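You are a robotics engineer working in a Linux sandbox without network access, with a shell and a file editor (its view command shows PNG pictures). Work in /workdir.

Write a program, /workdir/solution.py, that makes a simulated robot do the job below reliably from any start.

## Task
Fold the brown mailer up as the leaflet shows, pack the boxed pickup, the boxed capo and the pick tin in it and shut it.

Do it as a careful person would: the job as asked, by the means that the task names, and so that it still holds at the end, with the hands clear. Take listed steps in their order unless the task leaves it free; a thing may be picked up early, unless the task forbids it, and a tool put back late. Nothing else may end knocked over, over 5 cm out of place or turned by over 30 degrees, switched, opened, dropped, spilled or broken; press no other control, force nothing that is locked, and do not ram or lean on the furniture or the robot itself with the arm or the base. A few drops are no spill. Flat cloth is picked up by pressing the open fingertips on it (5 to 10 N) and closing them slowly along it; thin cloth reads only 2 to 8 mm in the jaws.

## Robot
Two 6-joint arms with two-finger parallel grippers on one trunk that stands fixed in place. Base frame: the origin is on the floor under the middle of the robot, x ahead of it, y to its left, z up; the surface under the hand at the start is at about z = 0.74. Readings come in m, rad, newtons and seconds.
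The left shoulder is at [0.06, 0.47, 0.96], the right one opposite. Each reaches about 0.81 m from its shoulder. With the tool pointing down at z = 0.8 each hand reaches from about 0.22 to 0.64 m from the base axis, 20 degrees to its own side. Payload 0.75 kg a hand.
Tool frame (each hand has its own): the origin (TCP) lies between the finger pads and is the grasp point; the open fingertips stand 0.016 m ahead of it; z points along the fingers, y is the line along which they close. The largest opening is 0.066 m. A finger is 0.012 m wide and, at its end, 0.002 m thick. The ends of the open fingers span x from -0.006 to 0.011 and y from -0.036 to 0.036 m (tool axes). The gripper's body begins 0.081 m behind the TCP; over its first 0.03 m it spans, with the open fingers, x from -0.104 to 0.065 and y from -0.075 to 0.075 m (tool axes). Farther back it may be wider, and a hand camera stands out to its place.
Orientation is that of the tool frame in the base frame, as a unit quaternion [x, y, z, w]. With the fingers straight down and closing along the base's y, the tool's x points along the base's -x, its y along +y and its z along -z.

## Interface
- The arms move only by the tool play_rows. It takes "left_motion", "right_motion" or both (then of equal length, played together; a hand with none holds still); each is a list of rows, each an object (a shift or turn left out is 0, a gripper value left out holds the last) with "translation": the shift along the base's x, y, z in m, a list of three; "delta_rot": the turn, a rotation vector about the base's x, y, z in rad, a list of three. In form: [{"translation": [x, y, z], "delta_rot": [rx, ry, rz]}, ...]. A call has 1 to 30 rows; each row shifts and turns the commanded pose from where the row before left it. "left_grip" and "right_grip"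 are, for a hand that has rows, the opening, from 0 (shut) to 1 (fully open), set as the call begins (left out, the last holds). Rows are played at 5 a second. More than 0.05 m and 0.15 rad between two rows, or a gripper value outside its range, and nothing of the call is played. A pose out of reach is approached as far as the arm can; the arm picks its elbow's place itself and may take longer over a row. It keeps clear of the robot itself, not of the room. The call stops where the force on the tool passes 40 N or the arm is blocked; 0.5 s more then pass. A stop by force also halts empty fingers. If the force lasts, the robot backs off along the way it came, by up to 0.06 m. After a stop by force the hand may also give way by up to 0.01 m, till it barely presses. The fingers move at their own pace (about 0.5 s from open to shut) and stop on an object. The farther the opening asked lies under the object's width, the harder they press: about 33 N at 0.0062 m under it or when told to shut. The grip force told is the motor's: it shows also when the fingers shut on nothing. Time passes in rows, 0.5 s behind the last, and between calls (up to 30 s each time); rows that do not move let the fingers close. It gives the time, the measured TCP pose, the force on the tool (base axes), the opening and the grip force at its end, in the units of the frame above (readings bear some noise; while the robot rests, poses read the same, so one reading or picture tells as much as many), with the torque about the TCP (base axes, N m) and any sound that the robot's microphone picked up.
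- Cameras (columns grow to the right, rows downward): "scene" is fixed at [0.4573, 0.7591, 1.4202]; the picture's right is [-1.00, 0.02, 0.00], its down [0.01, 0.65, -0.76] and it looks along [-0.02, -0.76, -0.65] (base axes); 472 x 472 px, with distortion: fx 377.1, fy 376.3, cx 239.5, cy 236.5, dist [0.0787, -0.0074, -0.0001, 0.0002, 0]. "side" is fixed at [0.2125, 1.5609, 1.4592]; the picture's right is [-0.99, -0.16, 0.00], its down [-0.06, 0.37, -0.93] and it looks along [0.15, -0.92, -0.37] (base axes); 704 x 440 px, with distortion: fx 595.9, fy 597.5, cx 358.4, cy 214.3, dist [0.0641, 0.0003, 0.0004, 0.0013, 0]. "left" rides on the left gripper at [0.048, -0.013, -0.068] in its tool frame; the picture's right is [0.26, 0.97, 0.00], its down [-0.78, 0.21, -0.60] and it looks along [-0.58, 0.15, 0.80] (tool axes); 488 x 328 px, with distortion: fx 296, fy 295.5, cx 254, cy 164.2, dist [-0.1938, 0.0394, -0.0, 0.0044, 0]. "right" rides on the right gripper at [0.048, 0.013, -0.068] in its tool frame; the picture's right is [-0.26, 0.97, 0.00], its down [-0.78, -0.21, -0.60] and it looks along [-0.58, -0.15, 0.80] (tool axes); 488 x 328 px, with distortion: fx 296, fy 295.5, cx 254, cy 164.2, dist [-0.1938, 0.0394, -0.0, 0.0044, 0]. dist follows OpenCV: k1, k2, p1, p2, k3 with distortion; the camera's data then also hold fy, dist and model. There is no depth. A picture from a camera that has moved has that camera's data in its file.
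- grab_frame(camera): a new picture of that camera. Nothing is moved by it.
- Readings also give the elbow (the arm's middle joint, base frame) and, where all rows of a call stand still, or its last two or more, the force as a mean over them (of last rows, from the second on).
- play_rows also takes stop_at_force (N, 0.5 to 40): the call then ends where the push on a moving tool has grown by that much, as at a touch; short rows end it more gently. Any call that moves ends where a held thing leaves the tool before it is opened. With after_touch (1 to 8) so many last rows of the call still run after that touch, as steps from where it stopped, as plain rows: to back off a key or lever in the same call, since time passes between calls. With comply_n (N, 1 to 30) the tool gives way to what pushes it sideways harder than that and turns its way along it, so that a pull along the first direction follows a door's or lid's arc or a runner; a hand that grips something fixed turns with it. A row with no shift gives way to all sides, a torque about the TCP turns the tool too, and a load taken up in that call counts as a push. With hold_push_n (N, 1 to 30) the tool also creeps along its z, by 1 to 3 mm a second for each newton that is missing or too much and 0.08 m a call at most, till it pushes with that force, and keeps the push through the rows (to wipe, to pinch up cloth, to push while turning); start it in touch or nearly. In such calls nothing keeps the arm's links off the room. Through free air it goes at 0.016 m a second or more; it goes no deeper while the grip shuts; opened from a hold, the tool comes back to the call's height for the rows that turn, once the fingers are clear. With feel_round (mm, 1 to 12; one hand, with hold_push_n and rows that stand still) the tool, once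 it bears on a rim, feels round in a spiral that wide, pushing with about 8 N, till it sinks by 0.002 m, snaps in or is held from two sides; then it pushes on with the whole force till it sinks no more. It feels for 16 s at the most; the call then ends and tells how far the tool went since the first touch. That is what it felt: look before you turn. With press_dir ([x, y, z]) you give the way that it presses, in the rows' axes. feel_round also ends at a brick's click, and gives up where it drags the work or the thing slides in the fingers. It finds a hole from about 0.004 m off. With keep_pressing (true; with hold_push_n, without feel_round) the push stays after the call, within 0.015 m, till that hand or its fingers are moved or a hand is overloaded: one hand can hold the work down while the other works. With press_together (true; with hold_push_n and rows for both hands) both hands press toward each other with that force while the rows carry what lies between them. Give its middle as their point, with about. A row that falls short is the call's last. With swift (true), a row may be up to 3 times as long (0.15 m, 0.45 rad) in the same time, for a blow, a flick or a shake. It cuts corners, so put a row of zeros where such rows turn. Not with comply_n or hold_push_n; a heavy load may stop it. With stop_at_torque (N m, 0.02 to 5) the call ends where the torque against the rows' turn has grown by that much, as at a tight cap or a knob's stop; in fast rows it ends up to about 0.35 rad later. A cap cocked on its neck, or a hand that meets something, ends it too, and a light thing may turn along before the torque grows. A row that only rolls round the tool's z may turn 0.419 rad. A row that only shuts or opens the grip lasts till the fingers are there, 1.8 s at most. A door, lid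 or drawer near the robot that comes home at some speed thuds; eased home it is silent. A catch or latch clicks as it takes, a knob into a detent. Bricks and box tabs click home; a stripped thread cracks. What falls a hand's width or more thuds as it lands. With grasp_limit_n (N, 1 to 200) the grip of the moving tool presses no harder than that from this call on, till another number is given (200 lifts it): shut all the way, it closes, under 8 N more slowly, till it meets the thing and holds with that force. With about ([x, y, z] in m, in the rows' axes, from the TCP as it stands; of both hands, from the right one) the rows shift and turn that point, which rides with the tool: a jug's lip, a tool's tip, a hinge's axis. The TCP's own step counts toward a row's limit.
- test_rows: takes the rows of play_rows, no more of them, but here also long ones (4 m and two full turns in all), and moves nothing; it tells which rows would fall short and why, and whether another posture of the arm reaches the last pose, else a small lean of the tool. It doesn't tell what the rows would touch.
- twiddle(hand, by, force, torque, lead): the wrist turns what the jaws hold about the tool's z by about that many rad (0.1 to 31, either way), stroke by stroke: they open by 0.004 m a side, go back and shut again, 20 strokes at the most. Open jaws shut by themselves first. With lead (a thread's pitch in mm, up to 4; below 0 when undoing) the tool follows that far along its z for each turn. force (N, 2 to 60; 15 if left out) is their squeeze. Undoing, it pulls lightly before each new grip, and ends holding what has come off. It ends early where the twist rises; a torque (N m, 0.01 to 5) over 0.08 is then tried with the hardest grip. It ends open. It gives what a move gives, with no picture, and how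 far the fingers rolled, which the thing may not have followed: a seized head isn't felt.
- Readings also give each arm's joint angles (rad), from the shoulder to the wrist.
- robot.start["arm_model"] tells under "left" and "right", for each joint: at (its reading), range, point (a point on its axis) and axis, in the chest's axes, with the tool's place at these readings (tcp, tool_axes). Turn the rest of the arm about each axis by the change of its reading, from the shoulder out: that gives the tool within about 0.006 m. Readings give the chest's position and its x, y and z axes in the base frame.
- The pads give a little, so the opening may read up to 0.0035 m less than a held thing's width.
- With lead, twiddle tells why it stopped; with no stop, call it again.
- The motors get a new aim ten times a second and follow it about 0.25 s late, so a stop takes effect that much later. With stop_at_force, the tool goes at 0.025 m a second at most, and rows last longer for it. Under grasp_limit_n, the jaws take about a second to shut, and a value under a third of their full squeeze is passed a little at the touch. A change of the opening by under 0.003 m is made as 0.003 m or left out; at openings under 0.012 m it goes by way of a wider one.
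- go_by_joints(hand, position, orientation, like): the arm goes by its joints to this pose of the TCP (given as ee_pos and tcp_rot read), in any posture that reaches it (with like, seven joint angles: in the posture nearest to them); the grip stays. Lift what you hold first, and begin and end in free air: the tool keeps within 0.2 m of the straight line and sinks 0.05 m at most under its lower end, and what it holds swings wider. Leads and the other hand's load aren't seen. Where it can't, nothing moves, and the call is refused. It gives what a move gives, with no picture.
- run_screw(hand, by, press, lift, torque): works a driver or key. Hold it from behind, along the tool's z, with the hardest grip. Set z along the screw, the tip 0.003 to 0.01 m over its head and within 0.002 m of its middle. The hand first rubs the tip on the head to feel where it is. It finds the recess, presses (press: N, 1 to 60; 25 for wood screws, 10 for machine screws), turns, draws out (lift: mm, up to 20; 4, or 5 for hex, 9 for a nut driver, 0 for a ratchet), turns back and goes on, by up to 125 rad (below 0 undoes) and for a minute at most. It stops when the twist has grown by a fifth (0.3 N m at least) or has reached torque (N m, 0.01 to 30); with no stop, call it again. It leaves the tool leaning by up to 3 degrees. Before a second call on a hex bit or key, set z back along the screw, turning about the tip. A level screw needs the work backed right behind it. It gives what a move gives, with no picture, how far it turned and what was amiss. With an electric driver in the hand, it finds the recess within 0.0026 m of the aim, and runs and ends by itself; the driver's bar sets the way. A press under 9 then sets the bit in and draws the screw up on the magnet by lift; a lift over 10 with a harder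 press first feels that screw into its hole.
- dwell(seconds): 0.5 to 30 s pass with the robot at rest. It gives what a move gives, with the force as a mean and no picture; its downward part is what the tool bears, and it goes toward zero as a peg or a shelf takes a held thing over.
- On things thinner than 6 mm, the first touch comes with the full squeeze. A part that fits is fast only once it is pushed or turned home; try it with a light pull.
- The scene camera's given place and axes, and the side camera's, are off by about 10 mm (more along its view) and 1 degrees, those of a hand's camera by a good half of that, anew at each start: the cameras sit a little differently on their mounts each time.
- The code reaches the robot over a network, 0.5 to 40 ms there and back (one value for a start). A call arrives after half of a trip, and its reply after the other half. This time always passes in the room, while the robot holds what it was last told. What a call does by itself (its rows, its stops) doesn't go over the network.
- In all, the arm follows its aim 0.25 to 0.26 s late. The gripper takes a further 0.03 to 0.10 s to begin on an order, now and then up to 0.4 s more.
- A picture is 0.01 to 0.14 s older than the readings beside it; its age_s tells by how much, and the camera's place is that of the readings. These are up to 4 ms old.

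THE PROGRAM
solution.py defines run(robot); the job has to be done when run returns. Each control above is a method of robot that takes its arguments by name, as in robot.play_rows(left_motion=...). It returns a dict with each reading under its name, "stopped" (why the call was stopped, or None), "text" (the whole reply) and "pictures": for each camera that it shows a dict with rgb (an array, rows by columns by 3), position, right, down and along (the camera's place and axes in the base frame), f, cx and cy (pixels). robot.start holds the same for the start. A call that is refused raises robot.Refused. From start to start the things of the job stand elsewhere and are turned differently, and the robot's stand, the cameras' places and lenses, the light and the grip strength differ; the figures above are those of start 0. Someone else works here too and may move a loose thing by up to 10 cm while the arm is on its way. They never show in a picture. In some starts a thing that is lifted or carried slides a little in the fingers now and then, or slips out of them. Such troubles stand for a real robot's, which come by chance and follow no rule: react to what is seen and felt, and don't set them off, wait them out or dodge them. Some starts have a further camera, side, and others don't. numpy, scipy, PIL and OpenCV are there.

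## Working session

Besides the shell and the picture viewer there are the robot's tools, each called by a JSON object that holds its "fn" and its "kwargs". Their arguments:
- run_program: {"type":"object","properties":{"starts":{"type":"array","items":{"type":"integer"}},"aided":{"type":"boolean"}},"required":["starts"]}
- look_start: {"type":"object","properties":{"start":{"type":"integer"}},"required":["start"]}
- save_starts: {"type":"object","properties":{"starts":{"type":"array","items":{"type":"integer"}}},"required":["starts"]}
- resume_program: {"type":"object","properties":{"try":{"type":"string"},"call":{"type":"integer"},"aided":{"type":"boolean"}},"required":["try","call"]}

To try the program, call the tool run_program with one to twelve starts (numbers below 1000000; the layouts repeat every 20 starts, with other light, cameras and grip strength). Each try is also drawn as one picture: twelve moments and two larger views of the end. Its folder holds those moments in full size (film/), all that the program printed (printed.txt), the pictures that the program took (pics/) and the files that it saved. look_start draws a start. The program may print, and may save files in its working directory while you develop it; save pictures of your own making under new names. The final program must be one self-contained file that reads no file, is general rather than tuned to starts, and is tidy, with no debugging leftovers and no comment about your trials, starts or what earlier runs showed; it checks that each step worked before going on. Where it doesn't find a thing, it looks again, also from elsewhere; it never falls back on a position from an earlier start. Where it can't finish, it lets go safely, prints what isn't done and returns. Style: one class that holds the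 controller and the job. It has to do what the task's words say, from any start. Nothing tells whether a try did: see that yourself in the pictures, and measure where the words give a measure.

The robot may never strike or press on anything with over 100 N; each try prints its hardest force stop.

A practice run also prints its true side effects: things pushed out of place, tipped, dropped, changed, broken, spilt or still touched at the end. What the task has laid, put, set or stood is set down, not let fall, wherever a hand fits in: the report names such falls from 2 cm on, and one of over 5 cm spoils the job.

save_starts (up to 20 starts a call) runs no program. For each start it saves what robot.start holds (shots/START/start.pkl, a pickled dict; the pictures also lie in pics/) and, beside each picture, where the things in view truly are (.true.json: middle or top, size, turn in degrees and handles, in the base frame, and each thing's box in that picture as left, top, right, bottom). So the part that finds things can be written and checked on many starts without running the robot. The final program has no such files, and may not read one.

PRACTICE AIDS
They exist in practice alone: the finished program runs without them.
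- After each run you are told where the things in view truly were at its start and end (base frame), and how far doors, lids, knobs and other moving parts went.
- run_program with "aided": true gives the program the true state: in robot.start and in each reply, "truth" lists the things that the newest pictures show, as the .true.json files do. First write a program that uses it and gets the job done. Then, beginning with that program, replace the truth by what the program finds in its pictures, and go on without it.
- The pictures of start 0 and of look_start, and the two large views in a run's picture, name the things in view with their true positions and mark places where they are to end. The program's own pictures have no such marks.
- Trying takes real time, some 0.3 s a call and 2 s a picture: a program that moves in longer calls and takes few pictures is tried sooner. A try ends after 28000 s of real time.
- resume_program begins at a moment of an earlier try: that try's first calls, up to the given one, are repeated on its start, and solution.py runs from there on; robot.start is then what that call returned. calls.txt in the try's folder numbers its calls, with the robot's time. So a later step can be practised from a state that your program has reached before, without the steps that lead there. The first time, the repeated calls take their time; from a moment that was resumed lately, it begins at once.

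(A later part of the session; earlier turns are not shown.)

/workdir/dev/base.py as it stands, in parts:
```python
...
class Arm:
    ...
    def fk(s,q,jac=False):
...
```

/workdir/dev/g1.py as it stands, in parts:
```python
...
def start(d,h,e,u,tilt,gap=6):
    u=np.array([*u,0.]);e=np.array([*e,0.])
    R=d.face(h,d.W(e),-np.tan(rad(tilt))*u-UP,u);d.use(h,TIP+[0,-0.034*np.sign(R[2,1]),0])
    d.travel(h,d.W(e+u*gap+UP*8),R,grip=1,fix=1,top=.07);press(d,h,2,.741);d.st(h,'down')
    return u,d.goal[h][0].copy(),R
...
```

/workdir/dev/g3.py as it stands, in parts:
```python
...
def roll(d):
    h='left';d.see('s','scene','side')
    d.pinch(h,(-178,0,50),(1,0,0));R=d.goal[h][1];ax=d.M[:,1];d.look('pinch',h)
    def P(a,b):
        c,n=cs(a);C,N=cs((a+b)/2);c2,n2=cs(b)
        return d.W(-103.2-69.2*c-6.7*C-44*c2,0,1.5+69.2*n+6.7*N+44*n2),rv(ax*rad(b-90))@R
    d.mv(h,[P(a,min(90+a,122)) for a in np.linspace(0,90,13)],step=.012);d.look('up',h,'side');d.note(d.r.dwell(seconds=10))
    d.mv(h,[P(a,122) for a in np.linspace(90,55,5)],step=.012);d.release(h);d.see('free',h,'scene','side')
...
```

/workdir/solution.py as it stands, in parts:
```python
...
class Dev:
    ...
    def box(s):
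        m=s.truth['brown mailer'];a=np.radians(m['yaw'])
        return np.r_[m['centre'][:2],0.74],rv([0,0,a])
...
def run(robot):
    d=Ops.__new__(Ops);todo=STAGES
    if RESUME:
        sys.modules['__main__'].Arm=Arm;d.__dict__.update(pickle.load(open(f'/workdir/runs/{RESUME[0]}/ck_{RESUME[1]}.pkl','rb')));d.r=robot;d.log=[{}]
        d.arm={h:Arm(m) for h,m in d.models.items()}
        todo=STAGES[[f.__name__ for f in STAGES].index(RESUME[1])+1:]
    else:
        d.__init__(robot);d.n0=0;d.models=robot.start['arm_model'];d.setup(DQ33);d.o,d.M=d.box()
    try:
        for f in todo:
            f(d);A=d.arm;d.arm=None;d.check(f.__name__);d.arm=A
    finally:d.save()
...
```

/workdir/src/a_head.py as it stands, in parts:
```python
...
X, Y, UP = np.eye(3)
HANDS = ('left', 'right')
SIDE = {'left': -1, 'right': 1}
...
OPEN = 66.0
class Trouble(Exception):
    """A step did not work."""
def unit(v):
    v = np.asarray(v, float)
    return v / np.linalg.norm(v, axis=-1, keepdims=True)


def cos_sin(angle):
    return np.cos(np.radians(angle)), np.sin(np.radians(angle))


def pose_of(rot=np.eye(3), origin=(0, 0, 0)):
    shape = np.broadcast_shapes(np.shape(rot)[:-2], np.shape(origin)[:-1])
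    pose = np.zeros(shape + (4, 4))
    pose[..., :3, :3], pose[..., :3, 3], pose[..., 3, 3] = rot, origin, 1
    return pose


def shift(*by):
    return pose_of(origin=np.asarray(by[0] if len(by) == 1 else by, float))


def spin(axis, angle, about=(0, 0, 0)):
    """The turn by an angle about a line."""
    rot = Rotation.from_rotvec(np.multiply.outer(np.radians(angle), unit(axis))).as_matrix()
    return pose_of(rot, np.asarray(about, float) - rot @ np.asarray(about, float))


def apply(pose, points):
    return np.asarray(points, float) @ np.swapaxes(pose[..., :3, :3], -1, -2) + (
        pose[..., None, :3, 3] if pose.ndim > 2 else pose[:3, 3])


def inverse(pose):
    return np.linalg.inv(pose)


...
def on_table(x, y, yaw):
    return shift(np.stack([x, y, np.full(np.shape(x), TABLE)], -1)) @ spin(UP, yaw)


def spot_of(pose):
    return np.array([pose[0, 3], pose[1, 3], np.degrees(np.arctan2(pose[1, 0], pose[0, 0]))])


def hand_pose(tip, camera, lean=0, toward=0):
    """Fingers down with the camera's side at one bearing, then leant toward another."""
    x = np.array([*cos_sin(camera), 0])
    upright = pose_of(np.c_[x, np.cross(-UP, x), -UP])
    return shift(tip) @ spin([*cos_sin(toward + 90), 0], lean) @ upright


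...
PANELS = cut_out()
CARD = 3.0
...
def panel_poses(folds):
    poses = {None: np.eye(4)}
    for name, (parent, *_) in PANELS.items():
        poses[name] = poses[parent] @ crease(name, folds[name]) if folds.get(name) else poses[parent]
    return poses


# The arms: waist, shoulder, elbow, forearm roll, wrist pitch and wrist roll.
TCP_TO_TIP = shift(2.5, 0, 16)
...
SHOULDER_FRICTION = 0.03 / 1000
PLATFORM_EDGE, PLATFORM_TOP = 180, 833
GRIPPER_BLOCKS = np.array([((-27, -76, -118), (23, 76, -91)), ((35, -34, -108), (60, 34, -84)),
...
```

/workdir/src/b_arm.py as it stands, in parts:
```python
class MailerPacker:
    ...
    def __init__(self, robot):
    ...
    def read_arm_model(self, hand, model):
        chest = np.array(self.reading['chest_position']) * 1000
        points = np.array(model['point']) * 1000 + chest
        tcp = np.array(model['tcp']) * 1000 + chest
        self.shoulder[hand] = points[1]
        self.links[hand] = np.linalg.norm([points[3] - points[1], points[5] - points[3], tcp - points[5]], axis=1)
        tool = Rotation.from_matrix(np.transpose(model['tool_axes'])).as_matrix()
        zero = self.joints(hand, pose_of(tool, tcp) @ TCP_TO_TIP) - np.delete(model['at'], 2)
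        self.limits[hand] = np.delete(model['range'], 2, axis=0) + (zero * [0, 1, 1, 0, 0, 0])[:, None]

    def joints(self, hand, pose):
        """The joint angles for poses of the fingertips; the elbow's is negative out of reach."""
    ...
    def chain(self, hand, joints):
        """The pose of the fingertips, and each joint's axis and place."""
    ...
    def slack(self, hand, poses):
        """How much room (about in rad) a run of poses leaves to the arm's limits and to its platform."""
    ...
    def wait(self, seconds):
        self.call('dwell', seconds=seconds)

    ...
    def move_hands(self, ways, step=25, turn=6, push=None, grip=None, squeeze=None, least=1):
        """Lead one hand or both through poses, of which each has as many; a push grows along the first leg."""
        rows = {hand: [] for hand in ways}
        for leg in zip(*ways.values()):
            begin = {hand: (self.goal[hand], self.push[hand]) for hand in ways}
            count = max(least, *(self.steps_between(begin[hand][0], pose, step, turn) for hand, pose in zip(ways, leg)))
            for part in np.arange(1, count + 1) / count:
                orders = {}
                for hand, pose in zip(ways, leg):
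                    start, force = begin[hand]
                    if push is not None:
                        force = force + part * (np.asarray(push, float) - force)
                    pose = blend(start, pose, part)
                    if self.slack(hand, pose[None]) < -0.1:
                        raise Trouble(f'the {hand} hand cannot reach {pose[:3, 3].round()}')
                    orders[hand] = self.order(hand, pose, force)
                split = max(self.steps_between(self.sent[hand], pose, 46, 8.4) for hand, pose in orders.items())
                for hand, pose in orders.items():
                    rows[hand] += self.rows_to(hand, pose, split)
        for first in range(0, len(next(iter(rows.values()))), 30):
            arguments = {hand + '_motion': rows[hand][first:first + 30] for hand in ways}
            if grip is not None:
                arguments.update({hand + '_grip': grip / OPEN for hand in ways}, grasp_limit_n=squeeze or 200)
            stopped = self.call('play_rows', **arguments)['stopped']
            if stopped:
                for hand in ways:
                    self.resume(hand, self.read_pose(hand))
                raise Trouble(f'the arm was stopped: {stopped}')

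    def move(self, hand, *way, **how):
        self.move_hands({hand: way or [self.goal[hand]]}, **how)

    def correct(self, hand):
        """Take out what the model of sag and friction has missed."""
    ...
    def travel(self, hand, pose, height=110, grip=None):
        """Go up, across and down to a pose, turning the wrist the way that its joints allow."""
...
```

View /workdir/start0/pics/000_scene.png

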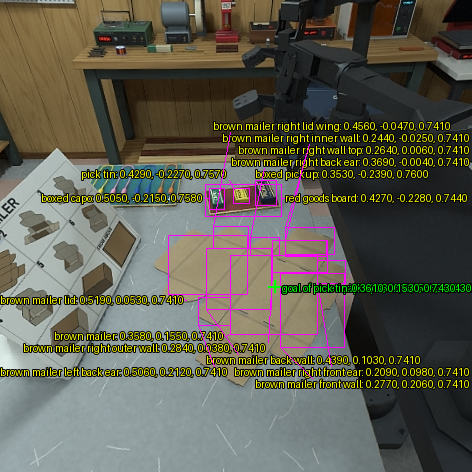

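```bash
cd /workdir; sed -i "s/'chest_position'/'chest position'/" src/b_arm.py; mkdir -p d2
cat > tmp/t1.py <<'E'
import pickle,sys,numpy as np
np.set_printoptions(precision=3,suppress=True,linewidth=200)
G={};exec(open('/workdir/src/a_head.py').read()+'\n\n'+open('/workdir/src/b_arm.py').read(),G)
O={};exec(open('/workdir/dev/base.py').read(),O)
st=pickle.load(open('/workdir/shots/13/start.pkl','rb'))
class R:start=st
P=G['MailerPacker'](R)
DQ33={'left':[.5,.3,-.4,-2.1,.5,.7],'right':[.3,0,-.1,-1.4,1.4,.6]}
for h in('left','right'):
    print(h,P.shoulder[h],P.links[h]);print(P.limits[h].T)
    A=O['Arm'](st['arm_model'][h])
    q=np.array(st[h+'_joint angles'])[[0,1,3,4,5,6]]+[.1,.1,.1,.3,-.2,.5]
    def new(q):
        p,Rm=A.fk(q);return P.joints(h,G['pose_of'](Rm,p*1000)@G['TCP_TO_TIP'])
    print(q,new(q),np.degrees(new(q+np.radians(DQ33[h]))-new(q)))
    p,Rm=A.fk(q);print(abs(P.chain(h,new(q))[0]-G['pose_of'](Rm,p*1000)@G['TCP_TO_TIP']).max())
print([k for k in st if k not in('pictures',)])
E
python3 tmp/t1.py; cat shots/13/pics/000_scene.true.json | python3 -c "
import json,sys
d=json.load(sys.stdin)
for t in d['things']:
    if 'ear' not in t['name'] and 'wall' not in t['name']:print({k:v for k,v in t.items() if k!='box'})
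"
```

```text
left [ 60.  469.7 960. ] [305.862  299.9857 199.8347]
[[-3.0543 -3.1902 -0.1609 -3.0543 -1.8326 -3.0543]
 [ 3.0543 -0.1533  2.9109  3.0543  2.1991  3.0543]]
[1.194 0.652 0.866 0.302 1.643 1.589] [-1.1937 -0.7254  0.674  -0.3011  1.6418 -1.5891] [-0.501   0.2984 -0.3961  2.1001  0.4968 -0.7025]
4.263256414560601e-14
right [  60.  -470.3  960. ] [305.8138 300.0655 199.7217]
[[-3.0543 -3.1905 -0.1604 -3.0543 -1.8326 -3.0543]
 [ 3.0543 -0.1537  2.9113  3.0543  2.1991  3.0543]]
[0.402 0.172 1.735 0.3   1.249 0.8  ] [ 0.4034 -1.2029  1.5386  0.2995  1.2487  0.8024] [ 0.2998  0.0003 -0.1008 -1.398   1.4028  0.5983]
1.7053025658242404e-13
['stopped', 'text', 'clock', 'left_ee_pos', 'left_tcp_rot', 'left_contact_force', 'left_wrist_torque', 'left_gripper_width', 'left_gripper_force', 'left_joint angles', 'left_elbow', 'right_ee_pos', 'right_tcp_rot', 'right_contact_force', 'right_wrist_torque', 'right_gripper_width', 'right_gripper_force', 'right_joint angles', 'right_elbow', 'chest position', 'chest axes', 'arm_model']
{'name': 'brown mailer', 'centre': [0.318, 0.037, 0.741], 'size': [0.206, 0.123, 0.003], 'yaw': -68.0, 'tilt': 0, 'foot_top_z': [0.74, 0.743]}
{'name': 'boxed pickup', 'centre': [0.357, -0.29, 0.76], 'size': [0.1, 0.045, 0.022], 'yaw': -87.0, 'tilt': 0, 'foot_top_z': [0.749, 0.771]}
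{'name': 'brown mailer inside', 'top': [0.321, 0.038, 0.743], 'size': [0.162, 0.096], 'yaw': -68.0}
{'name': 'boxed capo', 'centre': [0.511, -0.283, 0.758], 'size': [0.085, 0.036, 0.018], 'yaw': -87.0, 'tilt': 0, 'foot_top_z': [0.749, 0.767]}
{'name': 'pick tin', 'centre': [0.434, -0.286, 0.757], 'size': [0.06, 0.042, 0.016], 'yaw': -87.0, 'tilt': 0, 'foot_top_z': [0.749, 0.765]}
{'name': 'red goods board', 'centre': [0.432, -0.286, 0.744], 'size': [0.13, 0.22, 0.009], 'yaw': -87.0, 'tilt': 0, 'foot_top_z': [0.74, 0.749]}
{'name': 'orange patch cord', 'centre': [0.619, -0.364, 0.752], 'corners': [[0.631, -0.438, 0.751], [0.636, -0.282, 0.756], [0.602, -0.282, 0.756], [0.603, -0.435, 0.751]], 'top_z': 0.756}
{'name': 'orange jack plug', 'centre': [0.602, -0.246, 0.756], 'size': [0.014, 0.014, 0.072], 'yaw': -179.0, 'tilt': 90, 'foot_top_z': [0.749, 0.763]}
{'name': 'orange jack plug', 'centre': [0.636, -0.246, 0.756], 'size': [0.014, 0.014, 0.072], 'yaw': -180.0, 'tilt': 90, 'foot_top_z': [0.749, 0.763]}
```

```bash
cd /workdir
cat > src/c_ops.py <<'E'

    # ---- holding and moving the mailer

    def touch_down(self, hand, pose):
        """Lower the hand past a pose until something holds it up; gives the pose where that is."""
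        for depth in np.arange(2, 13, 1.5):
            self.move(hand, shift(-depth * UP) @ pose, step=3)
            above = self.tip(hand)[2, 3] - self.goal[hand][2, 3]
            if above > 1.8:
                return shift(above * UP) @ self.goal[hand]
        raise Trouble(f'the {hand} hand touched nothing')

    def hold(self, hand, pose, force):
        """Press on the card with the shut fingertips."""
        self.travel(hand, shift(10 * UP) @ pose, grip=0)
        self.correct(hand)
        self.move(hand, self.touch_down(hand, pose), push=-force * UP, least=3)

    def let_go(self, hand, grip=None, back=50):
        self.move(hand, push=(0, 0, 0), grip=grip, least=2)
        self.move(hand, self.goal[hand] @ shift(0, 0, -back), step=15)

    def on_panel(self, panel, grip, folds=None):
        """The pose of a hand that has this grip on a panel, with some folds changed."""
        return self.box @ panel_poses({**self.folds, **(folds or {})})[panel] @ grip

    def pinch(self, hand, pose, wide=36, back=40):
        self.travel(hand, pose @ shift(0, 0, -back), grip=wide)
        self.correct(hand)
        self.move(hand, pose, step=10)
        self.move(hand, grip=0, least=4)
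        self.peek('pinch', hand)  #DEV

    def turn(self, hand, panel, grip, fold, angle, step=7):
        """Change a fold with a hand that has pinched a panel."""
        angles = np.linspace(self.folds[fold], angle, int(abs(angle - self.folds[fold]) / step) + 2)[1:]
        self.move(hand, *(self.on_panel(panel, grip, {fold: a}) for a in angles), turn=7.5)
        self.folds[fold] = angle

    def slide(self, spot, pose_for):
        """Take the mailer to a spot with the hands that hold it."""
        start = spot_of(self.box)
        count = int(max(abs(spot - start) / (12, 12, 3))) + 1
        boxes = [on_table(*(start + part * (spot - start))) for part in np.arange(1, count + 1) / count]
        self.move_hands({hand: [place(box) for box in boxes] for hand, place in pose_for.items()})
        self.box = boxes[-1]

    def carry(self, hand, spot):
        grip = inverse(self.box) @ self.goal[hand]
        self.slide(spot, {hand: lambda box: box @ grip})

    def easy_pose(self, hand, point, least=20):
        """A pose at a point that leans toward the hand's shoulder as much as its reach needs."""
        x, y, _ = self.shoulder[hand] - point
        bearing = np.degrees(np.arctan2(y, x))
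        return hand_pose(point, bearing, np.clip((np.hypot(x, y) - 550) / 3.2, least, 50), bearing)

    def drag(self, spot):
        """Move the flat blank with the fingertips of both hands."""
        points = {'left': (-70, 0, CARD), 'right': (205, 0, CARD)}
        for hand, point in points.items():
            self.hold(hand, self.easy_pose(hand, apply(self.box, point)), 5)
            points[hand] = apply(inverse(self.box), self.goal[hand][:3, 3])
        self.slide(spot, {hand: lambda box, hand=hand: self.easy_pose(hand, apply(box, points[hand])) for hand in HANDS})
        for hand in HANDS:
            self.let_go(hand)

    # ---- folding a panel up from the table

    def close_lightly(self, hand, *way, force, to=20, **how):
        """Move while the jaws close with a light force, and wait until they are still."""
        before = self.width(hand)
        self.move(hand, *way, grip=to, squeeze=force, **how)
        while before - self.width(hand) > 0.6:
            before = self.width(hand)
            self.wait(0.5)

    def catch_edge(self, hand, finger, length, force):
        """Raise a panel's free edge by the friction of the outer finger, which the closing jaws keep against it."""
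        for attempt in range(4):
            outside = finger(0, length + 6 + attempt, 7, OPEN)
            self.travel(hand, shift(8 * UP) @ outside, height=20 if attempt else 90, grip=OPEN)
            self.correct(hand)
            low = self.touch_down(hand, shift(-UP) @ outside)
            inward = unit(finger(0, 0, 7, OPEN)[:3, 3] - outside[:3, 3])
            low = shift((7 + attempt) * inward - 1.5 * UP) @ low
            self.move(hand, low, step=4)
            for rise in np.arange(0, 7, 0.7):
                self.close_lightly(hand, shift(rise * UP) @ low, force=force)
                self.trace(hand)  #DEV
            width = self.width(hand)
            if width > 24:
                off = (self.goal[hand] - finger(4, length, 7, width))[:3, 3] * (1, 1, 0) + 1.5 * inward
                arc = [shift(off) @ finger(angle, length, 7, width) for angle in np.linspace(8, 48, 6)]
                self.close_lightly(hand, *arc, force=force, step=3)
                width = self.width(hand)
                self.peek('caught', hand)  #DEV
            self.move(hand, grip=OPEN, least=2)
            if width > 24:
                return
        raise Trouble('the edge did not come up')

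    def fold_flat(self, hand, panel, along, length, camera, top, lean, seconds, force=1.5):
        """Fold a panel that lies on the table up and over to a top angle, so that it comes to rest upright."""
        _, point, way, _ = PANELS[panel]
        frame = self.box @ shift(*np.add(point, along), 0) @ spin(UP, np.degrees(np.arctan2(way[1], way[0])))

        def finger(angle, radius, tilt, width, behind=0):
            c, s = cos_sin(angle)
            place = shift(radius * c + behind * s, 0, 1 + radius * s - behind * c)
            return frame @ place @ spin(Y, tilt) @ shift(-width / 2, 0, 0) @ hand_pose((0, 0, 0), camera)

        self.catch_edge(hand, finger, length, force)
        self.move(hand, finger(43, length + 10, 7, OPEN), finger(20, length + 10, 15, OPEN),
                  finger(2, length + 6, 15, OPEN), step=10)
        down = shift(0, 0, 2 - length * cos_sin(16)[1])
        self.close_lightly(hand, down @ finger(16, length, 15, 58), force=1.5, to=36, step=4)
        self.move(hand, *(down @ finger(angle, length, 15, 58) for angle in np.linspace(21, 50, 6)), step=4)
        radius = length - 21
        self.move(hand, finger(90, radius, 4, 36, 2), step=5, grip=36)
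        self.peek('90', hand)  #DEV
        sweep = np.linspace(100, top, 8)
        self.move(hand, *(finger(angle, radius, np.interp(angle, (110, top), (4, lean)), 36, 2) for angle in sweep), step=7)
        self.peek('top', hand)  #DEV
        self.wait(seconds)
        back = np.linspace(top, 75, 7)
        self.move(hand, *(finger(angle, radius, np.interp(angle, (75, top), (10, lean)), 36, 2) for angle in back),
                  shift(35 * UP) @ finger(75, radius + 10, 10, 36, 4), step=12)
        self.folds[panel] = 0.65 * (top - 11)
        self.peek('free', hand)  #DEV
E
cat > d2/devsub.py <<'E'


import pickle, sys, traceback
np.set_printoptions(precision=1, suppress=True, linewidth=200)
DQ = {33: {'left': [-.5, .3, -.4, 2.1, .5, -.7], 'right': [.3, 0, -.1, -1.4, 1.4, .6]}}
SHORT = {'front wall': 'front', 'back wall': 'back', 'lid': 'lid', 'tuck flap': 'tuck'}
for _s in HANDS:
    SHORT.update({f'{_s} {a}': f'{_s} {b}' for a, b in (('front ear', 'front ear'), ('back ear', 'back ear'), ('lid wing', 'wing'),
                  ('outer wall', 'outer'), ('wall top', 'top'), ('inner wall', 'inner'))})
def brief(n): return ''.join(w[0] for w in n.split()).upper() if ' ' in n else n[0].upper()
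class Dev(MailerPacker):
    def begin(s):
        s.log = []; s.n = 0; s.truth = {}; s.now = {}; s.line = []; s.take(s.robot.start)
    def take(s, r):
        for t in r.get('truth') or []:
            s.truth[t['name']] = t
            if 'now' in t and t['name'][13:] in SHORT: s.now[SHORT[t['name'][13:]]] = t['now']
    def call(s, control, **k):
        r = super().call(control, **k); s.n += 1; s.take(r)
        e = {a: b for a, b in r.items() if a not in ('pictures', 'text')}
        e.update(control=control, goal=dict(s.goal), box=s.box, folds=dict(s.folds), n=s.n, offset=dict(s.offset), where=[f.name for f in traceback.extract_stack()[:-1] if 'solution' in f.filename][1:])
        if control == 'grab_frame': e['pic'] = (k['camera'], r['pictures'][k['camera']])
        for w in ('click', 'thud', 'crack'):
            if w in r.get('text', ''): print('SOUND', s.n, [l for l in r['text'].split('\n') if w in l][0][-90:])
        s.log.append(e); return r
    def true_box(s):
        m = s.truth['brown mailer']; return on_table(m['centre'][0] * 1000, m['centre'][1] * 1000, m['yaw'])
    def trace(s, hand):
        p = apply(inverse(s.box), s.tip(hand)[:3, 3]); s.line.append(f'{p[2]:.1f}/{s.width(hand):.0f}')
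    def peek(s, tag, *cams):
        if s.line: print('   ', ' '.join(s.line[i] for i in range(len(s.line)) if i % 10 in (0, 2, 5, 9))); s.line = []
        old = dict(s.now)
        for c in cams:
            s.call('grab_frame', camera=c); s.log[-1]['tag'] = tag
        m = s.truth['brown mailer']; d = spot_of(inverse(s.box) @ s.true_box())
        t = ' '.join(f'{brief(k)}={v:.0f}' for k, v in s.now.items() if abs(v - old.get(k, 0)) > 1.5)
        h = ''.join(f" w{s.width(c):.1f} e{(s.box[:3,:3].T @ (s.tip(c) - s.goal[c])[:3, 3]).round()}" for c in cams if c in HANDS)
        print(f"{s.n} {tag}: box{d.round()}{' tilt%d' % m['tilt'] if m['tilt'] else ''} {t}{h}")
    def locate(s, tag='at', *cams):
        s.peek(tag, *(cams or ['scene'])); s.box = s.true_box(); s.folds.update(s.now)
    def check(s, name):
        s.wait(.5)
        pickle.dump({k: v for k, v in s.__dict__.items() if k not in ('robot', 'log')}, open(f'ck_{name}.pkl', 'wb'))
        print('CHECK', name, s.n, f"t={s.reading['clock']:.0f}", spot_of(s.box).round(), ' '.join(f'{brief(k)}={v:.0f}' for k, v in s.now.items() if abs(v) > 1.5))
def start_dev(cls, robot):
    d = cls.__new__(cls); todo = STAGES
    if RESUME:
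        d.__dict__.update(pickle.load(open(f'/workdir/runs/{RESUME[0]}/ck_{RESUME[1]}.pkl', 'rb'))); d.robot = robot; d.log = []
        todo = STAGES[[f.__name__ for f in STAGES].index(RESUME[1]) + 1:]
    else:
        d.__init__(robot); d.begin(); d.offset = {h: np.radians(v) for h, v in DQ[33].items()}; d.box = d.true_box()
        for h in HANDS: d.go_home(h)
    names = [f.__name__ for f in todo]
    return d, todo[:names.index(UNTIL) + 1] if UNTIL in names else todo
def run(robot):
    d, todo = start_dev(Dev, robot)
    try:
        for f in todo:
            f(d); d.check(f.__name__)
    except Trouble as e:
        print('TROUBLE', d.n, e, [f.name for f in traceback.extract_tb(e.__traceback__)][1:]); d.peek('end', 'scene', 'side', 'left', 'right')
    finally:
        pickle.dump(d.log, open('log.pkl', 'wb'))
RESUME = UNTIL = None
E
cat > d2/dry.py <<'E'
"""dry run of solution.py's STAGES: reach slack, hand-hand and hand-card clearance"""
import sys,pickle,json,glob,numpy as np,runpy,traceback,cv2,collections
from scipy.spatial import cKDTree
G=runpy.run_path('/workdir/solution.py');globals().update({k:v for k,v in G.items() if k!='__name__'})
def grid(a,b,c,d,e,f,s=9):
    return np.stack(np.meshgrid(*[np.linspace(p,q,max(2,int(abs(q-p)/s)+1)) for p,q in((a,b),(c,d),(e,f))]),-1).reshape(-1,3)
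_C={}
def parts(w):
    w=round(w/2)*2
    if w not in _C:
        P={}
        for g,n in((1,'f+'),(-1,'f-')):
            P[n]=np.vstack([grid(-3.5-26.5*min(1,d/64),8.5+18.5*min(1,d/64),g*w/2,g*(w/2+2+min(d,64)*.3),16-d,16-d) for d in np.arange(0,91,6)])
        P['rail']=grid(-25,25,-76,76,-75,-102);P['cam']=grid(38,62,-34,34,-68,-92);P['house']=grid(-115,-25,-30,30,-90,-137);P['wrist']=grid(-30,30,-35,35,-102,-230,14)
        _C[w]=(np.vstack(list(P.values()))-[2.5,0,16],np.array([k for k,v in P.items() for _ in v]))
    return _C[w]
def edges(o):
    o=cv2.convexHull(np.array(o,np.float32))[:,0].astype(float);d=np.roll(o,-1,0)-o;n=unit(np.c_[d[:,1],-d[:,0]]);return n,(n*o).sum(1)
ED={k:edges(v[3]) for k,v in PANELS.items()}
def clear(folds,pose,w,lim=10,skip=()):
    """pose in box frame"""
    P,N=parts(w);P=apply(pose,P);out={}
    for n,T in panel_poses(folds).items():
        if n is None or n in skip or (abs(T-np.eye(4)).max()<.02):continue
        Q=apply(inverse(T),P);d=np.hypot(np.maximum(0,(Q[:,:2]@ED[n][0].T-ED[n][1]).max(1)),np.maximum(0,abs(Q[:,2]-1.5)-1.5));i=d.argmin()
        if d[i]<lim:out[N[i]+':'+brief(n)]=round(d[i])
    m=np.char.str_len(N)>2;i=P[m,2].argmin()
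    if P[m][i,2]<lim:out[N[m][i]+':table']=round(P[m][i,2])
    return out
def apart(a,wa,b,wb):
    (P,N),(Q,M)=parts(wa),parts(wb);d,i=cKDTree(apply(a,P)).query(apply(b,Q));j=d.argmin();return round(d[j]),str(N[i[j]]),str(M[j])
class Dry(Dev):
    rec=[];w={'left':66,'right':66};quiet=True
    def call(s,control,**k):
        s.n+=1;return {'stopped':None}
    def go_home(s,h):s.goal[h]=s.sent[h]=hand_pose((330,-300*SIDE[h],950),180);s.push[h]=np.zeros(3)
    def tip(s,h):return s.goal[h]
    def width(s,h):return s.w[h]
    def touch_down(s,h,pose):s.move(h,pose);return pose
    def move_hands(s,ways,**k):
        if k.get('grip') is not None:
            for h in ways:s.w[h]=58 if (k.get('squeeze') or 200)<5 and k['grip']>10 else k['grip']
        super().move_hands(ways,**k)
    def order(s,h,pose,push):
        s.goal[h],s.push[h]=pose,push;st=[f for f in traceback.extract_stack() if 'solution' in f.filename]
        s.rec.append(dict(tag=f'{st[0].name}:{st[0].lineno-L0} {st[1].name}'+('~' if any(f.name=='travel' for f in st) else ''),h=h,goal=dict(s.goal),w=dict(s.w),box=s.box,folds=dict(s.folds)));return pose
    def peek(s,*a):pass
    def trace(s,*a):pass
    def locate(s,*a):pass
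    def check(s,*a):pass
L0=[i for i,l in enumerate(open('/workdir/solution.py')) if l.startswith('RESUME = UNTIL')][0]+1
def fresh(n=13):
    class R:start=pickle.load(open(f'/workdir/shots/{n}/start.pkl','rb'))
    R.start['truth']=[t for f in glob.glob(f'/workdir/shots/{n}/pics/*.true.json') for t in json.load(open(f))['things']]
    return start_dev(Dry,R)
def report(d,rec,every=2,only=None):
    S=collections.OrderedDict()
    for r in rec:S.setdefault((r['tag'],r['h']),[]).append(r)
    for (tag,h),R in S.items():
        if only and not any(o in tag for o in only):continue
        sl=d.slack(h,np.array([r['goal'][h] for r in R])[:,None]).min();ap=(99,);cl={}
        for r in R[::every]+R[-1:]:
            a,b=r['goal']['left'],r['goal']['right']
            if np.linalg.norm((a-b)[:3,3])<380:ap=min(ap,apart(a,r['w']['left'],b,r['w']['right']))
            for k,v in clear(r['folds'],inverse(r['box'])@r['goal'][h],r['w'][h]).items():cl[k]=min(v,cl.get(k,99))
        if sl<.04 or ap[0]<35 or cl:print(tag,h[0],f'slack {sl:.2f}' if sl<.04 else '',ap if ap[0]<35 else '',' '.join(f'{k}={v}' for k,v in cl.items()))
if __name__=='__main__':
    d,todo=fresh()
    try:
        for f in todo:f(d)
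    except Trouble as e:print('TROUBLE',e,[(f.name,f.lineno-L0) for f in traceback.extract_tb(e.__traceback__)][1:3])
    report(d,d.rec,only=sys.argv[1:]);print('calls',d.n)
E
cat > mk.sh <<'E'
(cat src/a_head.py; echo; echo; cat src/b_arm.py src/c_ops.py d2/devsub.py d2/$1.py) > solution.py
E
python3 - <<'E'
p='/workdir/src/a_head.py';s=open(p).read()
s=s.replace('''# The arms: waist''','''def grip_at(x, y, bearing, camera):
    """A pinch on the flat blank: the fingers point along a bearing, the camera to their left (1) or right (-1)."""
    along = np.array([*cos_sin(bearing), 0])
    side = camera * np.cross(UP, along)
    return pose_of(np.c_[side, np.cross(along, side), along], (x, y, CARD / 2))


# The arms: waist''')
open(p,'w').write(s)
E
cat > d2/j1.py <<'E'
def drag(d):
    d.drag(np.array([335,175,-40]));d.locate()
def front(d):
    d.hold('left',d.box@hand_pose((50,35,CARD),135,35,135),14);d.locate()
    d.fold_flat('right','front',(50,0),69.1,-90,152,30,15,force=2.5);d.let_go('left')
STAGES=[drag,front]
E
sh mk.sh j1; time python3 d2/dry.py
```

```text
Traceback (most recent call last):
  File "/workdir/d2/dry.py", line 70, in <module>
    for f in todo:f(d)
                  ~^^^
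  File "/workdir/solution.py", line 541, in drag
    d.drag(np.array([335,175,-40]));d.locate()
    ~~~~~~^^^^^^^^^^^^^^^^^^^^^^^^^
  File "/workdir/solution.py", line 407, in drag
    self.hold(hand, self.easy_pose(hand, apply(self.box, point)), 5)
    ~~~~~~~~~^^^^^^^^^^^^^^^^^^^^^^^^^^^^^^^^^^^^^^^^^^^^^^^^^^^^^^^
  File "/workdir/solution.py", line 360, in hold
    self.travel(hand, shift(10 * UP) @ pose, grip=0)
    ~~~~~~~~~~~^^^^^^^^^^^^^^^^^^^^^^^^^^^^^^^^^^^^^
  File "/workdir/solution.py", line 333, in travel
    a, b = self.raised(hand, self.goal[hand], height), self.raised(hand, pose, height)
           ~~~~~~~~~~~^^^^^^^^^^^^^^^^^^^^^^^^^^^^^^^
  File "/workdir/solution.py", line 329, in raised
    return tries[np.argmax(np.minimum(self.slack(hand, tries[:, None]), 0.06))]
                                      ~~~~~~~~~~^^^^^^^^^^^^^^^^^^^^^^
  File "/workdir/solution.py", line 203, in slack
    q = self.joints(hand, poses)
  File "/workdir/solution.py", line 184, in joints
    forearm = spin(UP, np.degrees(waist)) @ spin(Y, np.degrees(dip + bend))
              ~~~~^^^^^^^^^^^^^^^^^^^^^^^
  File "/workdir/solution.py", line 45, in spin
    rot = Rotation.from_rotvec(np.multiply.outer(np.radians(angle), unit(axis))).as_matrix()
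          ~~~~~~~~~~~~~~~~~~~~^^^^^^^^^^^^^^^^^^^^^^^^^^^^^^^^^^^^^^^^^^^^^^^^^^
  File "scipy/spatial/transform/_rotation.pyx", line 1280, in scipy.spatial.transform._rotation.Rotation.from_rotvec
ValueError: Expected `rot_vec` to have shape (3,) or (N, 3), got (9, 1, 3)

real	0m0.332s
user	0m0.461s
sys	0m0.051s
```

```bash
cd /workdir
python3 - <<'E'
p='/workdir/src/a_head.py';s=open(p).read()
s=s.replace('''    rot = Rotation.from_rotvec(np.multiply.outer(np.radians(angle), unit(axis))).as_matrix()
''','''    c, s = cos_sin(np.asarray(angle)[..., None, None])
    cross = np.cross(np.eye(3), unit(axis))
    rot = np.eye(3) + s * cross + (1 - c) * cross @ cross
''')
open(p,'w').write(s)
E
sh mk.sh j1; python3 -c "
exec(open('src/a_head.py').read());print(spin(UP,90).round(),spin(Y,[10,20]).shape)"; time python3 d2/dry.py
```

```text
[[ 0. -1.  0.  0.]
 [ 1.  0.  0.  0.]
 [ 0.  0.  1.  0.]
 [ 0.  0.  0.  1.]] (2, 4, 4)
TROUBLE the right hand cannot reach [338. 101. 789.] [('front', 5), ('fold_flat', -74)]
drag:2 drag~ l slack 0.04  
drag:2 drag l slack -0.07  
front:5 fold_flat~ r  (29, 'house', 'rail') 
front:5 fold_flat r slack 0.02 (2, 'house', 'rail') 
calls 38
real	0m0.712s
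user	0m0.857s
sys	0m0.040s
```

```bash
cd /workdir
sed -i 's/if self.slack(hand, pose\[None\]) < -0.1:/if self.slack(hand, pose[None]) < BEYOND_REACH:/' src/b_arm.py
sed -i 's/^PLATFORM_EDGE, PLATFORM_TOP = 180, 833/BEYOND_REACH = -0.1\nPLATFORM_EDGE, PLATFORM_TOP = 180, 833/' src/a_head.py
sed -i "s/^def grid(a,b,c,d,e,f,s=9):/MailerPacker.move_hands.__globals__['BEYOND_REACH']=-99\ndef grid(a,b,c,d,e,f,s=9):/" d2/dry.py
cat > d2/opt.py <<'E'
import sys;sys.path.insert(0,'/workdir/d2')
from dry import *
import itertools
BOARD=[(427,-228,-81),(342,-239,-84),(549,-134,132),(327,-102,-75),(396,-128,154),(401,-183,-132),(385,-267,-73),(387,-156,-51),(389,-200,65),(370,-270,-90),(400,-150,-80),(373,-173,-25),(327,-234,-164),(432,-286,-87),(345,-277,113),(362,-189,-60),(431,-162,14),(379,-253,92),(328,-129,80),(382,-201,-110)]
LEAF=np.array([(.75,.37,.72,-.06),(.65,.34,.69,-.1),(.35,.65,.655,.22),(.70,.56,.66,.11),(.75,.53,.79,.1),(.65,.65,.66,.17),(.64,.46,.66,.08),(.64,.35,.58,-.06),(.76,.4,.79,-.06),(.61,.4,.66,-.03),(.69,.53,.75,.04),(.69,.4,.60,-.02),(.68,.45,.58,-.08),(.655,.33,.72,-.1),(.67,.41,.655,-.03),(.565,.65,.69,-.02),(.70,.49,.71,.07),(.70,.28,.67,-.15),(.68,.62,.72,.2),(.57,.52,.655,.08)])*1000
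for n in range(20):
    for f in glob.glob(f'/workdir/shots/{n}/pics/*.true.json'):
        for t in json.load(open(f))['things']:
            if t['name']=='red goods board':BOARD[n]=(t['centre'][0]*1000,t['centre'][1]*1000,t['yaw'])
def spots(xs=(240,420,10),ys=(40,360,15),ws=(-150,-19,10)):
    return np.stack(np.meshgrid(np.arange(*xs),np.arange(*ys),np.arange(*ws),indexing='ij'),-1).reshape(-1,3).astype(float)
def outline(folds):
    T=panel_poses(folds);P=[]
    for n,v in PANELS.items():
        o=np.array(v[3],float);o=np.vstack([o,(o+np.roll(o,1,0))/2]);P.append(apply(T[n],np.c_[o,np.full(len(o),1.5)]))
    return np.vstack(P)
def room(S,*folds):
    """layouts x spots: clearance in mm"""
    P=np.vstack([outline(f) for f in folds]);_,i=np.unique((P/12).round(),axis=0,return_index=True);P=P[i]
    W=apply(on_table(*S.T),P)[...,:2];z=P[:,2];out=[]
    plat=(W[:,z>22,0]-180).min(1) if (z>22).any() else np.full(len(S),99.)
    for b,l in zip(BOARD,LEAF):
        c,s=cos_sin(b[2]);Q=W[:,z<40]-b[:2];d=np.maximum(abs(Q@[c,s])-65,abs(Q@[-s,c])-110).min(1)
        a,e=l[:2],l[2:];t=unit(e-a);n=np.array([t[1],-t[0]]);Q=W-a
        lf=np.maximum(Q@n+z*.6,np.maximum(-Q@t,Q@t-np.linalg.norm(e-a))).min(1)
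        out.append(np.minimum(np.minimum(d,lf),plat+10))
    return np.array(out)
def reach(d,h,S,poses):
    poses=np.array(poses).reshape(-1,4,4);B=on_table(*S.T)
    return np.concatenate([d.slack(h,B[i:i+2000,None]@poses[None]) for i in range(0,len(S),2000)])
def traj(d,fn,h,n=10):
    d.rec.clear();d.box=on_table(330,170,-70);fn();R=[r for r in d.rec if r['h']==h and '~' not in r['tag']]
    P=np.array([inverse(r['box'])@r['goal'][h] for r in R]);w=[r['w'][h] for r in R]
    return P,w,R
def keys(P,n=8):
    f=np.c_[P[:,:3,3],P[:,:3,:3].reshape(-1,9)*200];i=[0];D=np.linalg.norm(f-f[0],axis=1)
    while len(i)<n and D.max()>8:i.append(D.argmax());D=np.minimum(D,np.linalg.norm(f-f[i[-1]],axis=1))
    return P[sorted(i)]
def swept(P,w):
    C=np.vstack([apply(p,parts(x)[0]) for p,x in zip(P,w)]);_,i=np.unique((C/6).round(),axis=0,return_index=True);return cKDTree(C[i])
def holders(tree,folds,points,gap=25,leans=(0,15,30,40,50),cams=range(0,360,30),tows=range(0,360,30)):
    out=[];H=parts(0)[0][::3]
    for (x,y),cam,lean,tow in itertools.product(points,cams,leans,tows):
        if lean==0 and tow:continue
        p=hand_pose((x,y,3),cam,lean,tow);Q=apply(p,H);high=Q[:,2]>45;dd=tree.query(Q,distance_upper_bound=60)[0]
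        g=min(dd[high].min(),dd[~high].min()+10,60)
        if g>=gap and not any(clear(f,p,0,8) for f in folds):out.append(((x,y,cam,lean,tow),p,round(g)))
    return out
def summary(S,ok):
    if not ok.any():return 'none'
    return ' '.join(f'{a}:{S[ok,i].min():.0f}..{S[ok,i].max():.0f}' for i,a in enumerate('xyw'))
def rank(d,S,Rm,okw,h,Hs,top=4,m=.04):
    S=S[okw];Rm=Rm[:,okw];res=[]
    if not len(S):print('  no spot');return
    for key,p,g in Hs:
        ok=reach(d,h,S,[p])>m
        if ok.any():res.append((round(np.sort(Rm[:,ok].max(1))[:3].mean()),int(ok.sum()),g,key,summary(S,ok),np.sort(Rm[:,ok].max(1))[:4].round()))
    for r in sorted(res,key=lambda r:-(min(r[0],40)+np.log(r[1])*8+min(r[2],40)*.7))[:top]:print('  ',*r)
E
cat > tmp/o1.py <<'E'
import sys;sys.path.insert(0,'/workdir/d2')
from opt import *
d,_=fresh();S=spots(ws=(-90,1,10));Rm=room(S,{},{'front':90});print('room',[int(x) for x in Rm.max(1)])
for along,cam,lean in itertools.product((30,55,80),(-90,90),(25,40)):
    P,w,R=traj(d,lambda:d.fold_flat('right','front',(along,0),69.1,cam,152,lean,15),'right');d.folds['front']=0
    ok=(reach(d,'right',S,keys(P))>.04)&(Rm.max(0)>10);print(along,cam,lean,ok.sum(),summary(S,ok))
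    if ok.any():rank(d,S,Rm,ok,'left',holders(swept(P[::2],w[::2]),[{'front':152},{'front':90}],[(along,35),(along,52)]),top=2)
E
sh mk.sh j1; time python3 tmp/o1.py
```

```text
room [98, 58, 48, 63, 98, 55, 53, 38, 108, 45, 82, 58, 48, 66, 58, 47, 78, 78, 78, 38]
30 -90 25 158 x:340..410 y:40..115 w:-60..0
   -4 144 42 (30, 52, 270, 40, 90) x:340..410 y:40..115 w:-50..0 [-12.  -0.   0.   1.]
   -4 149 33 (30, 35, 270, 40, 90) x:340..410 y:40..115 w:-60..0 [-12.  -0.   0.   1.]
30 -90 40 118 x:340..410 y:40..100 w:-60..0
   -13 107 42 (30, 52, 270, 40, 90) x:340..410 y:40..100 w:-60..0 [-18. -12.  -9.  -3.]
   -13 111 33 (30, 35, 270, 40, 90) x:340..410 y:40..100 w:-60..0 [-18. -12.  -9.  -3.]
30 90 25 124 x:340..410 y:40..100 w:-60..0
   -2 113 42 (30, 52, 270, 40, 90) x:340..410 y:40..100 w:-50..0 [-8. -0.  1.  1.]
   -2 115 33 (30, 35, 270, 40, 90) x:340..410 y:40..100 w:-50..0 [-8. -0.  1.  1.]
30 90 40 93 x:340..410 y:40..100 w:-50..0
   -8 85 42 (30, 52, 270, 40, 90) x:340..410 y:40..100 w:-50..0 [-17.  -9.   0.   1.]
   -8 88 33 (30, 35, 270, 40, 90) x:340..410 y:40..100 w:-50..0 [-17.  -9.   0.   1.]
55 -90 25 171 x:340..410 y:40..130 w:-70..0
   -13 122 42 (55, 52, 270, 40, 90) x:340..410 y:40..130 w:-50..0 [-18. -12.  -9.  -3.]
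   -13 170 34 (55, 52, 240, 40, 120) x:340..410 y:40..130 w:-70..0 [-18. -12.  -9.  -3.]
55 -90 40 115 x:330..410 y:40..130 w:-70..0
   -18 79 42 (55, 52, 270, 40, 90) x:330..410 y:40..130 w:-50..0 [-20. -18. -17. -11.]
   -18 114 34 (55, 52, 240, 40, 120) x:330..410 y:40..130 w:-70..0 [-20. -18. -17. -11.]
55 90 25 141 x:340..410 y:40..115 w:-70..0
   -11 102 42 (55, 52, 270, 40, 90) x:340..410 y:40..115 w:-50..0 [-18. -12.  -5.  -3.]
   -11 140 34 (55, 52, 240, 40, 120) x:340..410 y:40..115 w:-70..0 [-18. -12.  -5.  -3.]
55 90 40 115 x:340..410 y:40..115 w:-90..0
   -16 73 42 (55, 52, 270, 40, 90) x:340..410 y:40..115 w:-50..0 [-18. -17. -14.  -9.]
   -16 112 34 (55, 52, 240, 40, 120) x:340..410 y:40..115 w:-70..0 [-18. -17. -14.  -9.]
80 -90 25 189 x:330..410 y:40..145 w:-80..0
   -11 176 34 (80, 52, 240, 40, 120) x:330..410 y:40..145 w:-70..0 [-18. -13.  -2.   3.]
   -11 176 34 (80, 52, 300, 40, 120) x:330..410 y:40..145 w:-70..0 [-18. -13.  -2.   3.]
80 -90 40 119 x:330..410 y:40..145 w:-70..0
   -22 112 34 (80, 52, 240, 40, 120) x:330..410 y:40..145 w:-70..0 [-26. -24. -16.  -8.]
   -22 112 34 (80, 52, 300, 40, 120) x:330..410 y:40..145 w:-70..0 [-26. -24. -16.  -8.]
80 90 25 172 x:340..410 y:40..145 w:-80..0
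   -11 160 34 (80, 52, 240, 40, 120) x:340..410 y:40..145 w:-70..0 [-18. -13.  -2.   3.]
   -11 160 33 (80, 52, 270, 40, 120) x:340..410 y:40..145 w:-70..0 [-18. -13.  -2.   3.]
80 90 40 140 x:340..410 y:40..130 w:-90..0
   -22 126 34 (80, 52, 240, 40, 120) x:340..410 y:40..130 w:-70..0 [-26. -24. -16.  -8.]
   -22 126 33 (80, 52, 270, 40, 120) x:340..410 y:40..130 w:-70..0 [-26. -24. -16.  -8.]
real	0m14.152s
user	0m14.139s
sys	0m0.176s
```

```bash
cd /workdir
cat >> d2/opt.py <<'E'
def why(d,h,spot,poses):
    for p in poses:
        w=on_table(*spot)@p;q=d.joints(h,w);c=apply(w,GRIPPER_CORNERS);pl=np.maximum(c[:,0]-180,c[:,2]-833).min()
        print(p[:3,3].round(),np.array2string(q,precision=2),'plat',round(pl),'slack %.2f'%d.slack(h,w[None]))
E
cat > tmp/o2.py <<'E'
import sys;sys.path.insert(0,'/workdir/d2')
from opt import *
d,_=fresh()
P,w,R=traj(d,lambda:d.fold_flat('right','front',(50,0),69.1,-90,152,35,15),'right');d.folds['front']=0
why(d,'right',(335,175,-40),keys(P))
E
python3 tmp/o2.py; cat dev/reach.py
```

```text
[  50. -104.    4.] [ 1.15 -0.38  0.77 -0.04  1.06  1.86] plat 50 slack 0.19
[ 50. -87.  59.] [ 1.14 -0.38  0.58 -0.03  1.25  1.84] plat 63 slack 0.16
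[ 50. -81.  42.] [ 1.15 -0.46  0.81 -0.09  0.96  1.89] plat 56 slack 0.22
[ 50. -31.  49.] [ 1.11 -0.07 -0.39 -0.02  1.57  1.81] plat 101 slack -0.32
[ 50. -15.  45.] [ 1.13 -0.05 -0.01 -0.08  1.31  1.83] plat 95 slack -0.13
[50. -5. 36.] [ 1.15 -0.36  0.76 -0.28  0.6   2.03] plat 86 slack 0.21
[ 50. -19.  49.] [ 1.14 -0.35  0.63 -0.16  0.85  1.92] plat 85 slack 0.19
[ 50. -63.  94.] [ 1.13 -0.32  0.34 -0.05  1.37  1.84] plat 78 slack 0.05
import sys;sys.path.insert(0,'/workdir/dev')
from geo import *
def cs(a):return np.cos(rad(a)),np.sin(rad(a))
UP=np.array([0,0,1.]);X=np.array([1.,0,0]);Y=np.array([0,1.,0])
CORN=np.array([(x,y,z) for x in(-25,25) for y in(-76,76) for z in(-75,-102)]+[(62,y,z) for y in(-34,34) for z in(-68,-92)]+[(-115,y,z) for y in(-30,30) for z in(-90,-137)]+[(x,y,-220) for x in(-35,35) for y in(-35,35)])-[2.5,0,16]
def joints(h,p,R):
    """p tip (mm, world), R tool; elbow up, wrist pitch >0"""
    w=p-R@[2.5,0,216]-[60,470 if h=='left' else -470,960];r=np.hypot(w[...,0],w[...,1]);d=np.hypot(r,w[...,2]);a,b=305.9,300
    eu=np.arctan2(w[...,2],r)+np.arccos(np.clip((a*a+d*d-b*b)/(2*a*d),-1,1));bend=np.arccos(np.clip((d*d-a*a-b*b)/(2*a*b),-1,1));ef=eu-bend
    u=w*[1,1,0]/r[...,None];f=u*np.cos(ef)[...,None]+UP*np.sin(ef)[...,None];side=np.cross(UP,u);z=R[...,2]
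    k=np.cross(f,z);pitch=np.arccos(np.clip((f*z).sum(-1),-1,1));k=k/np.linalg.norm(k,axis=-1)[...,None]
    fr=np.arctan2((np.cross(side,k)*f).sum(-1),(side*k).sum(-1));roll=np.arctan2((np.cross(k,R[...,1])*z).sum(-1),(k*R[...,1]).sum(-1))
    return np.stack([np.arctan2(u[...,1],u[...,0]),rad(78.8)-eu,bend+rad(11.2),fr,pitch,roll],-1)
def margin(h,poses,B):
    P=np.array([p for p,R in poses],float);R=np.array([R for p,R in poses]);M=Rot.from_rotvec(np.outer(rad(B[:,2]),UP)).as_matrix()
    p=np.einsum('bij,nj->bni',M,P)+np.c_[B[:,:2],np.full(len(B),740)][:,None];T=np.einsum('bij,njk->bnik',M,R);q=joints(h,p,T)
    roll=np.unwrap(q[...,5],axis=1);C=p[:,:,None]+np.einsum('bnij,cj->bnci',T,CORN)
    plat=np.maximum(C[...,0]-180,C[...,2]-833).min(-1)
    m=np.stack([1.22-q[...,1],(q[...,2]-.45)/2,2.2-q[...,4],q[...,4]-.2,3.05-abs(roll),(2.6-abs(q[...,3])),(plat-15)/200],-1).min(1)
    return m
def show(h,poses,xs=(270,310,350,390,430),ys=(0,60,120,180),yaws=range(-140,-25,10)):
    print('      '+'  '.join(f'x={x}'.ljust(len(yaws)) for x in xs),'yaw',yaws)
    for y in ys:
        row=[]
        for x in xs:
            m=margin(h,poses,np.array([(x,y,a) for a in yaws],float));row.append(''.join(str(min(9,int(k.min()*20))) if k.min()>0 else 'sepzrfP'[k.argmin()] for k in m))
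        print(f'y={y:<4}'+'  '.join(row))
def turn(pose,point,axis,angles):
    p,R=pose;point=np.array(point,float)
    return [(point+rv(np.array(axis)*rad(a))@(p-point),rv(np.array(axis)*rad(a))@R) for a in angles]
def lx(a):return (0,np.sin(rad(a)),-np.cos(rad(a)))
if __name__=='__main__':
    for h,g in(('left',-1),('right',1)):
        for cam in(-1,1):
            print(h,'tilt cam',cam);show(h,turn((np.array([g*175,20,35.]),tool(lx(32),Y*cam)),(0,61.6,0),-X,np.linspace(0,70,6)))
        for cam in(-1,1):
            print(h,'over cam',cam);show(h,turn((np.array([g*40,-61.6,48.]),tool(-UP,X*cam)),(0,-61.6,0),-X,np.linspace(-20,52,6)))
```

```bash
cd /workdir
python3 - <<'E'
p='/workdir/src/c_ops.py';s=open(p).read()
a=s.index("        self.move(hand, finger(90, radius, 4, 36, 2)");b=s.index("        self.folds[panel] = 0.65")
s=s[:a]+'''        sweep = [finger(angle, radius, np.interp(angle, (90, 125), (10, lean)), 36, 2) for angle in np.linspace(90, top, 9)]
        self.move(hand, sweep[0], step=5, grip=36)
        self.peek('90', hand)  #DEV
        self.move(hand, *sweep[1:], step=7)
        self.peek('top', hand)  #DEV
        self.wait(seconds)
        self.move(hand, *sweep[-2::-1], finger(75, radius, 15, 36, 2), shift(30 * UP) @ finger(75, radius + 5, 20, 36, 4), step=12)
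'''+s[b:]
open(p,'w').write(s)
E
sh mk.sh j1; sed -i 's/(30,55,80),(-90,90),(25,40)/(30,55,80),(-90,90),(35,)/' tmp/o1.py; python3 tmp/o1.py
```

```text
room [98, 58, 48, 63, 98, 55, 53, 38, 108, 45, 82, 58, 48, 66, 58, 47, 78, 78, 78, 38]
30 -90 35 266 x:340..410 y:40..145 w:-80..0
   11 263 44 (30, 52, 240, 30, 120) x:340..410 y:40..145 w:-80..0 [10. 12. 13. 15.]
   11 263 49 (30, 52, 270, 30, 120) x:340..410 y:40..145 w:-80..0 [10. 12. 13. 15.]
30 90 35 224 x:340..410 y:40..145 w:-70..0
   13 221 43 (30, 52, 240, 30, 120) x:340..410 y:40..145 w:-70..0 [12. 13. 15. 15.]
   13 221 49 (30, 52, 270, 30, 120) x:340..410 y:40..145 w:-70..0 [12. 13. 15. 15.]
55 -90 35 290 x:330..410 y:40..160 w:-80..0
   5 290 45 (55, 52, 330, 30, 120) x:330..410 y:40..160 w:-80..0 [-3.  7. 11. 12.]
   5 289 44 (55, 52, 300, 30, 120) x:330..410 y:40..160 w:-80..0 [-3.  7. 11. 12.]
55 90 35 263 x:340..410 y:40..145 w:-90..0
   6 261 42 (55, 52, 330, 30, 120) x:340..410 y:40..145 w:-80..0 [ 1.  7. 11. 12.]
   6 260 43 (55, 52, 300, 30, 120) x:340..410 y:40..145 w:-80..0 [ 1.  7. 11. 12.]
80 -90 35 317 x:330..410 y:40..175 w:-90..0
   3 308 45 (80, 52, 330, 30, 120) x:330..410 y:40..175 w:-80..0 [-12.   8.  13.  18.]
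   3 303 44 (80, 52, 240, 30, 120) x:330..410 y:40..175 w:-80..0 [-12.   8.  13.  18.]
80 90 35 299 x:340..410 y:40..175 w:-90..0
   3 286 42 (80, 52, 330, 30, 120) x:340..410 y:40..175 w:-80..0 [-12.   8.  13.  18.]
   3 281 43 (80, 52, 240, 30, 120) x:340..410 y:40..175 w:-80..0 [-12.   8.  13.  18.]
```

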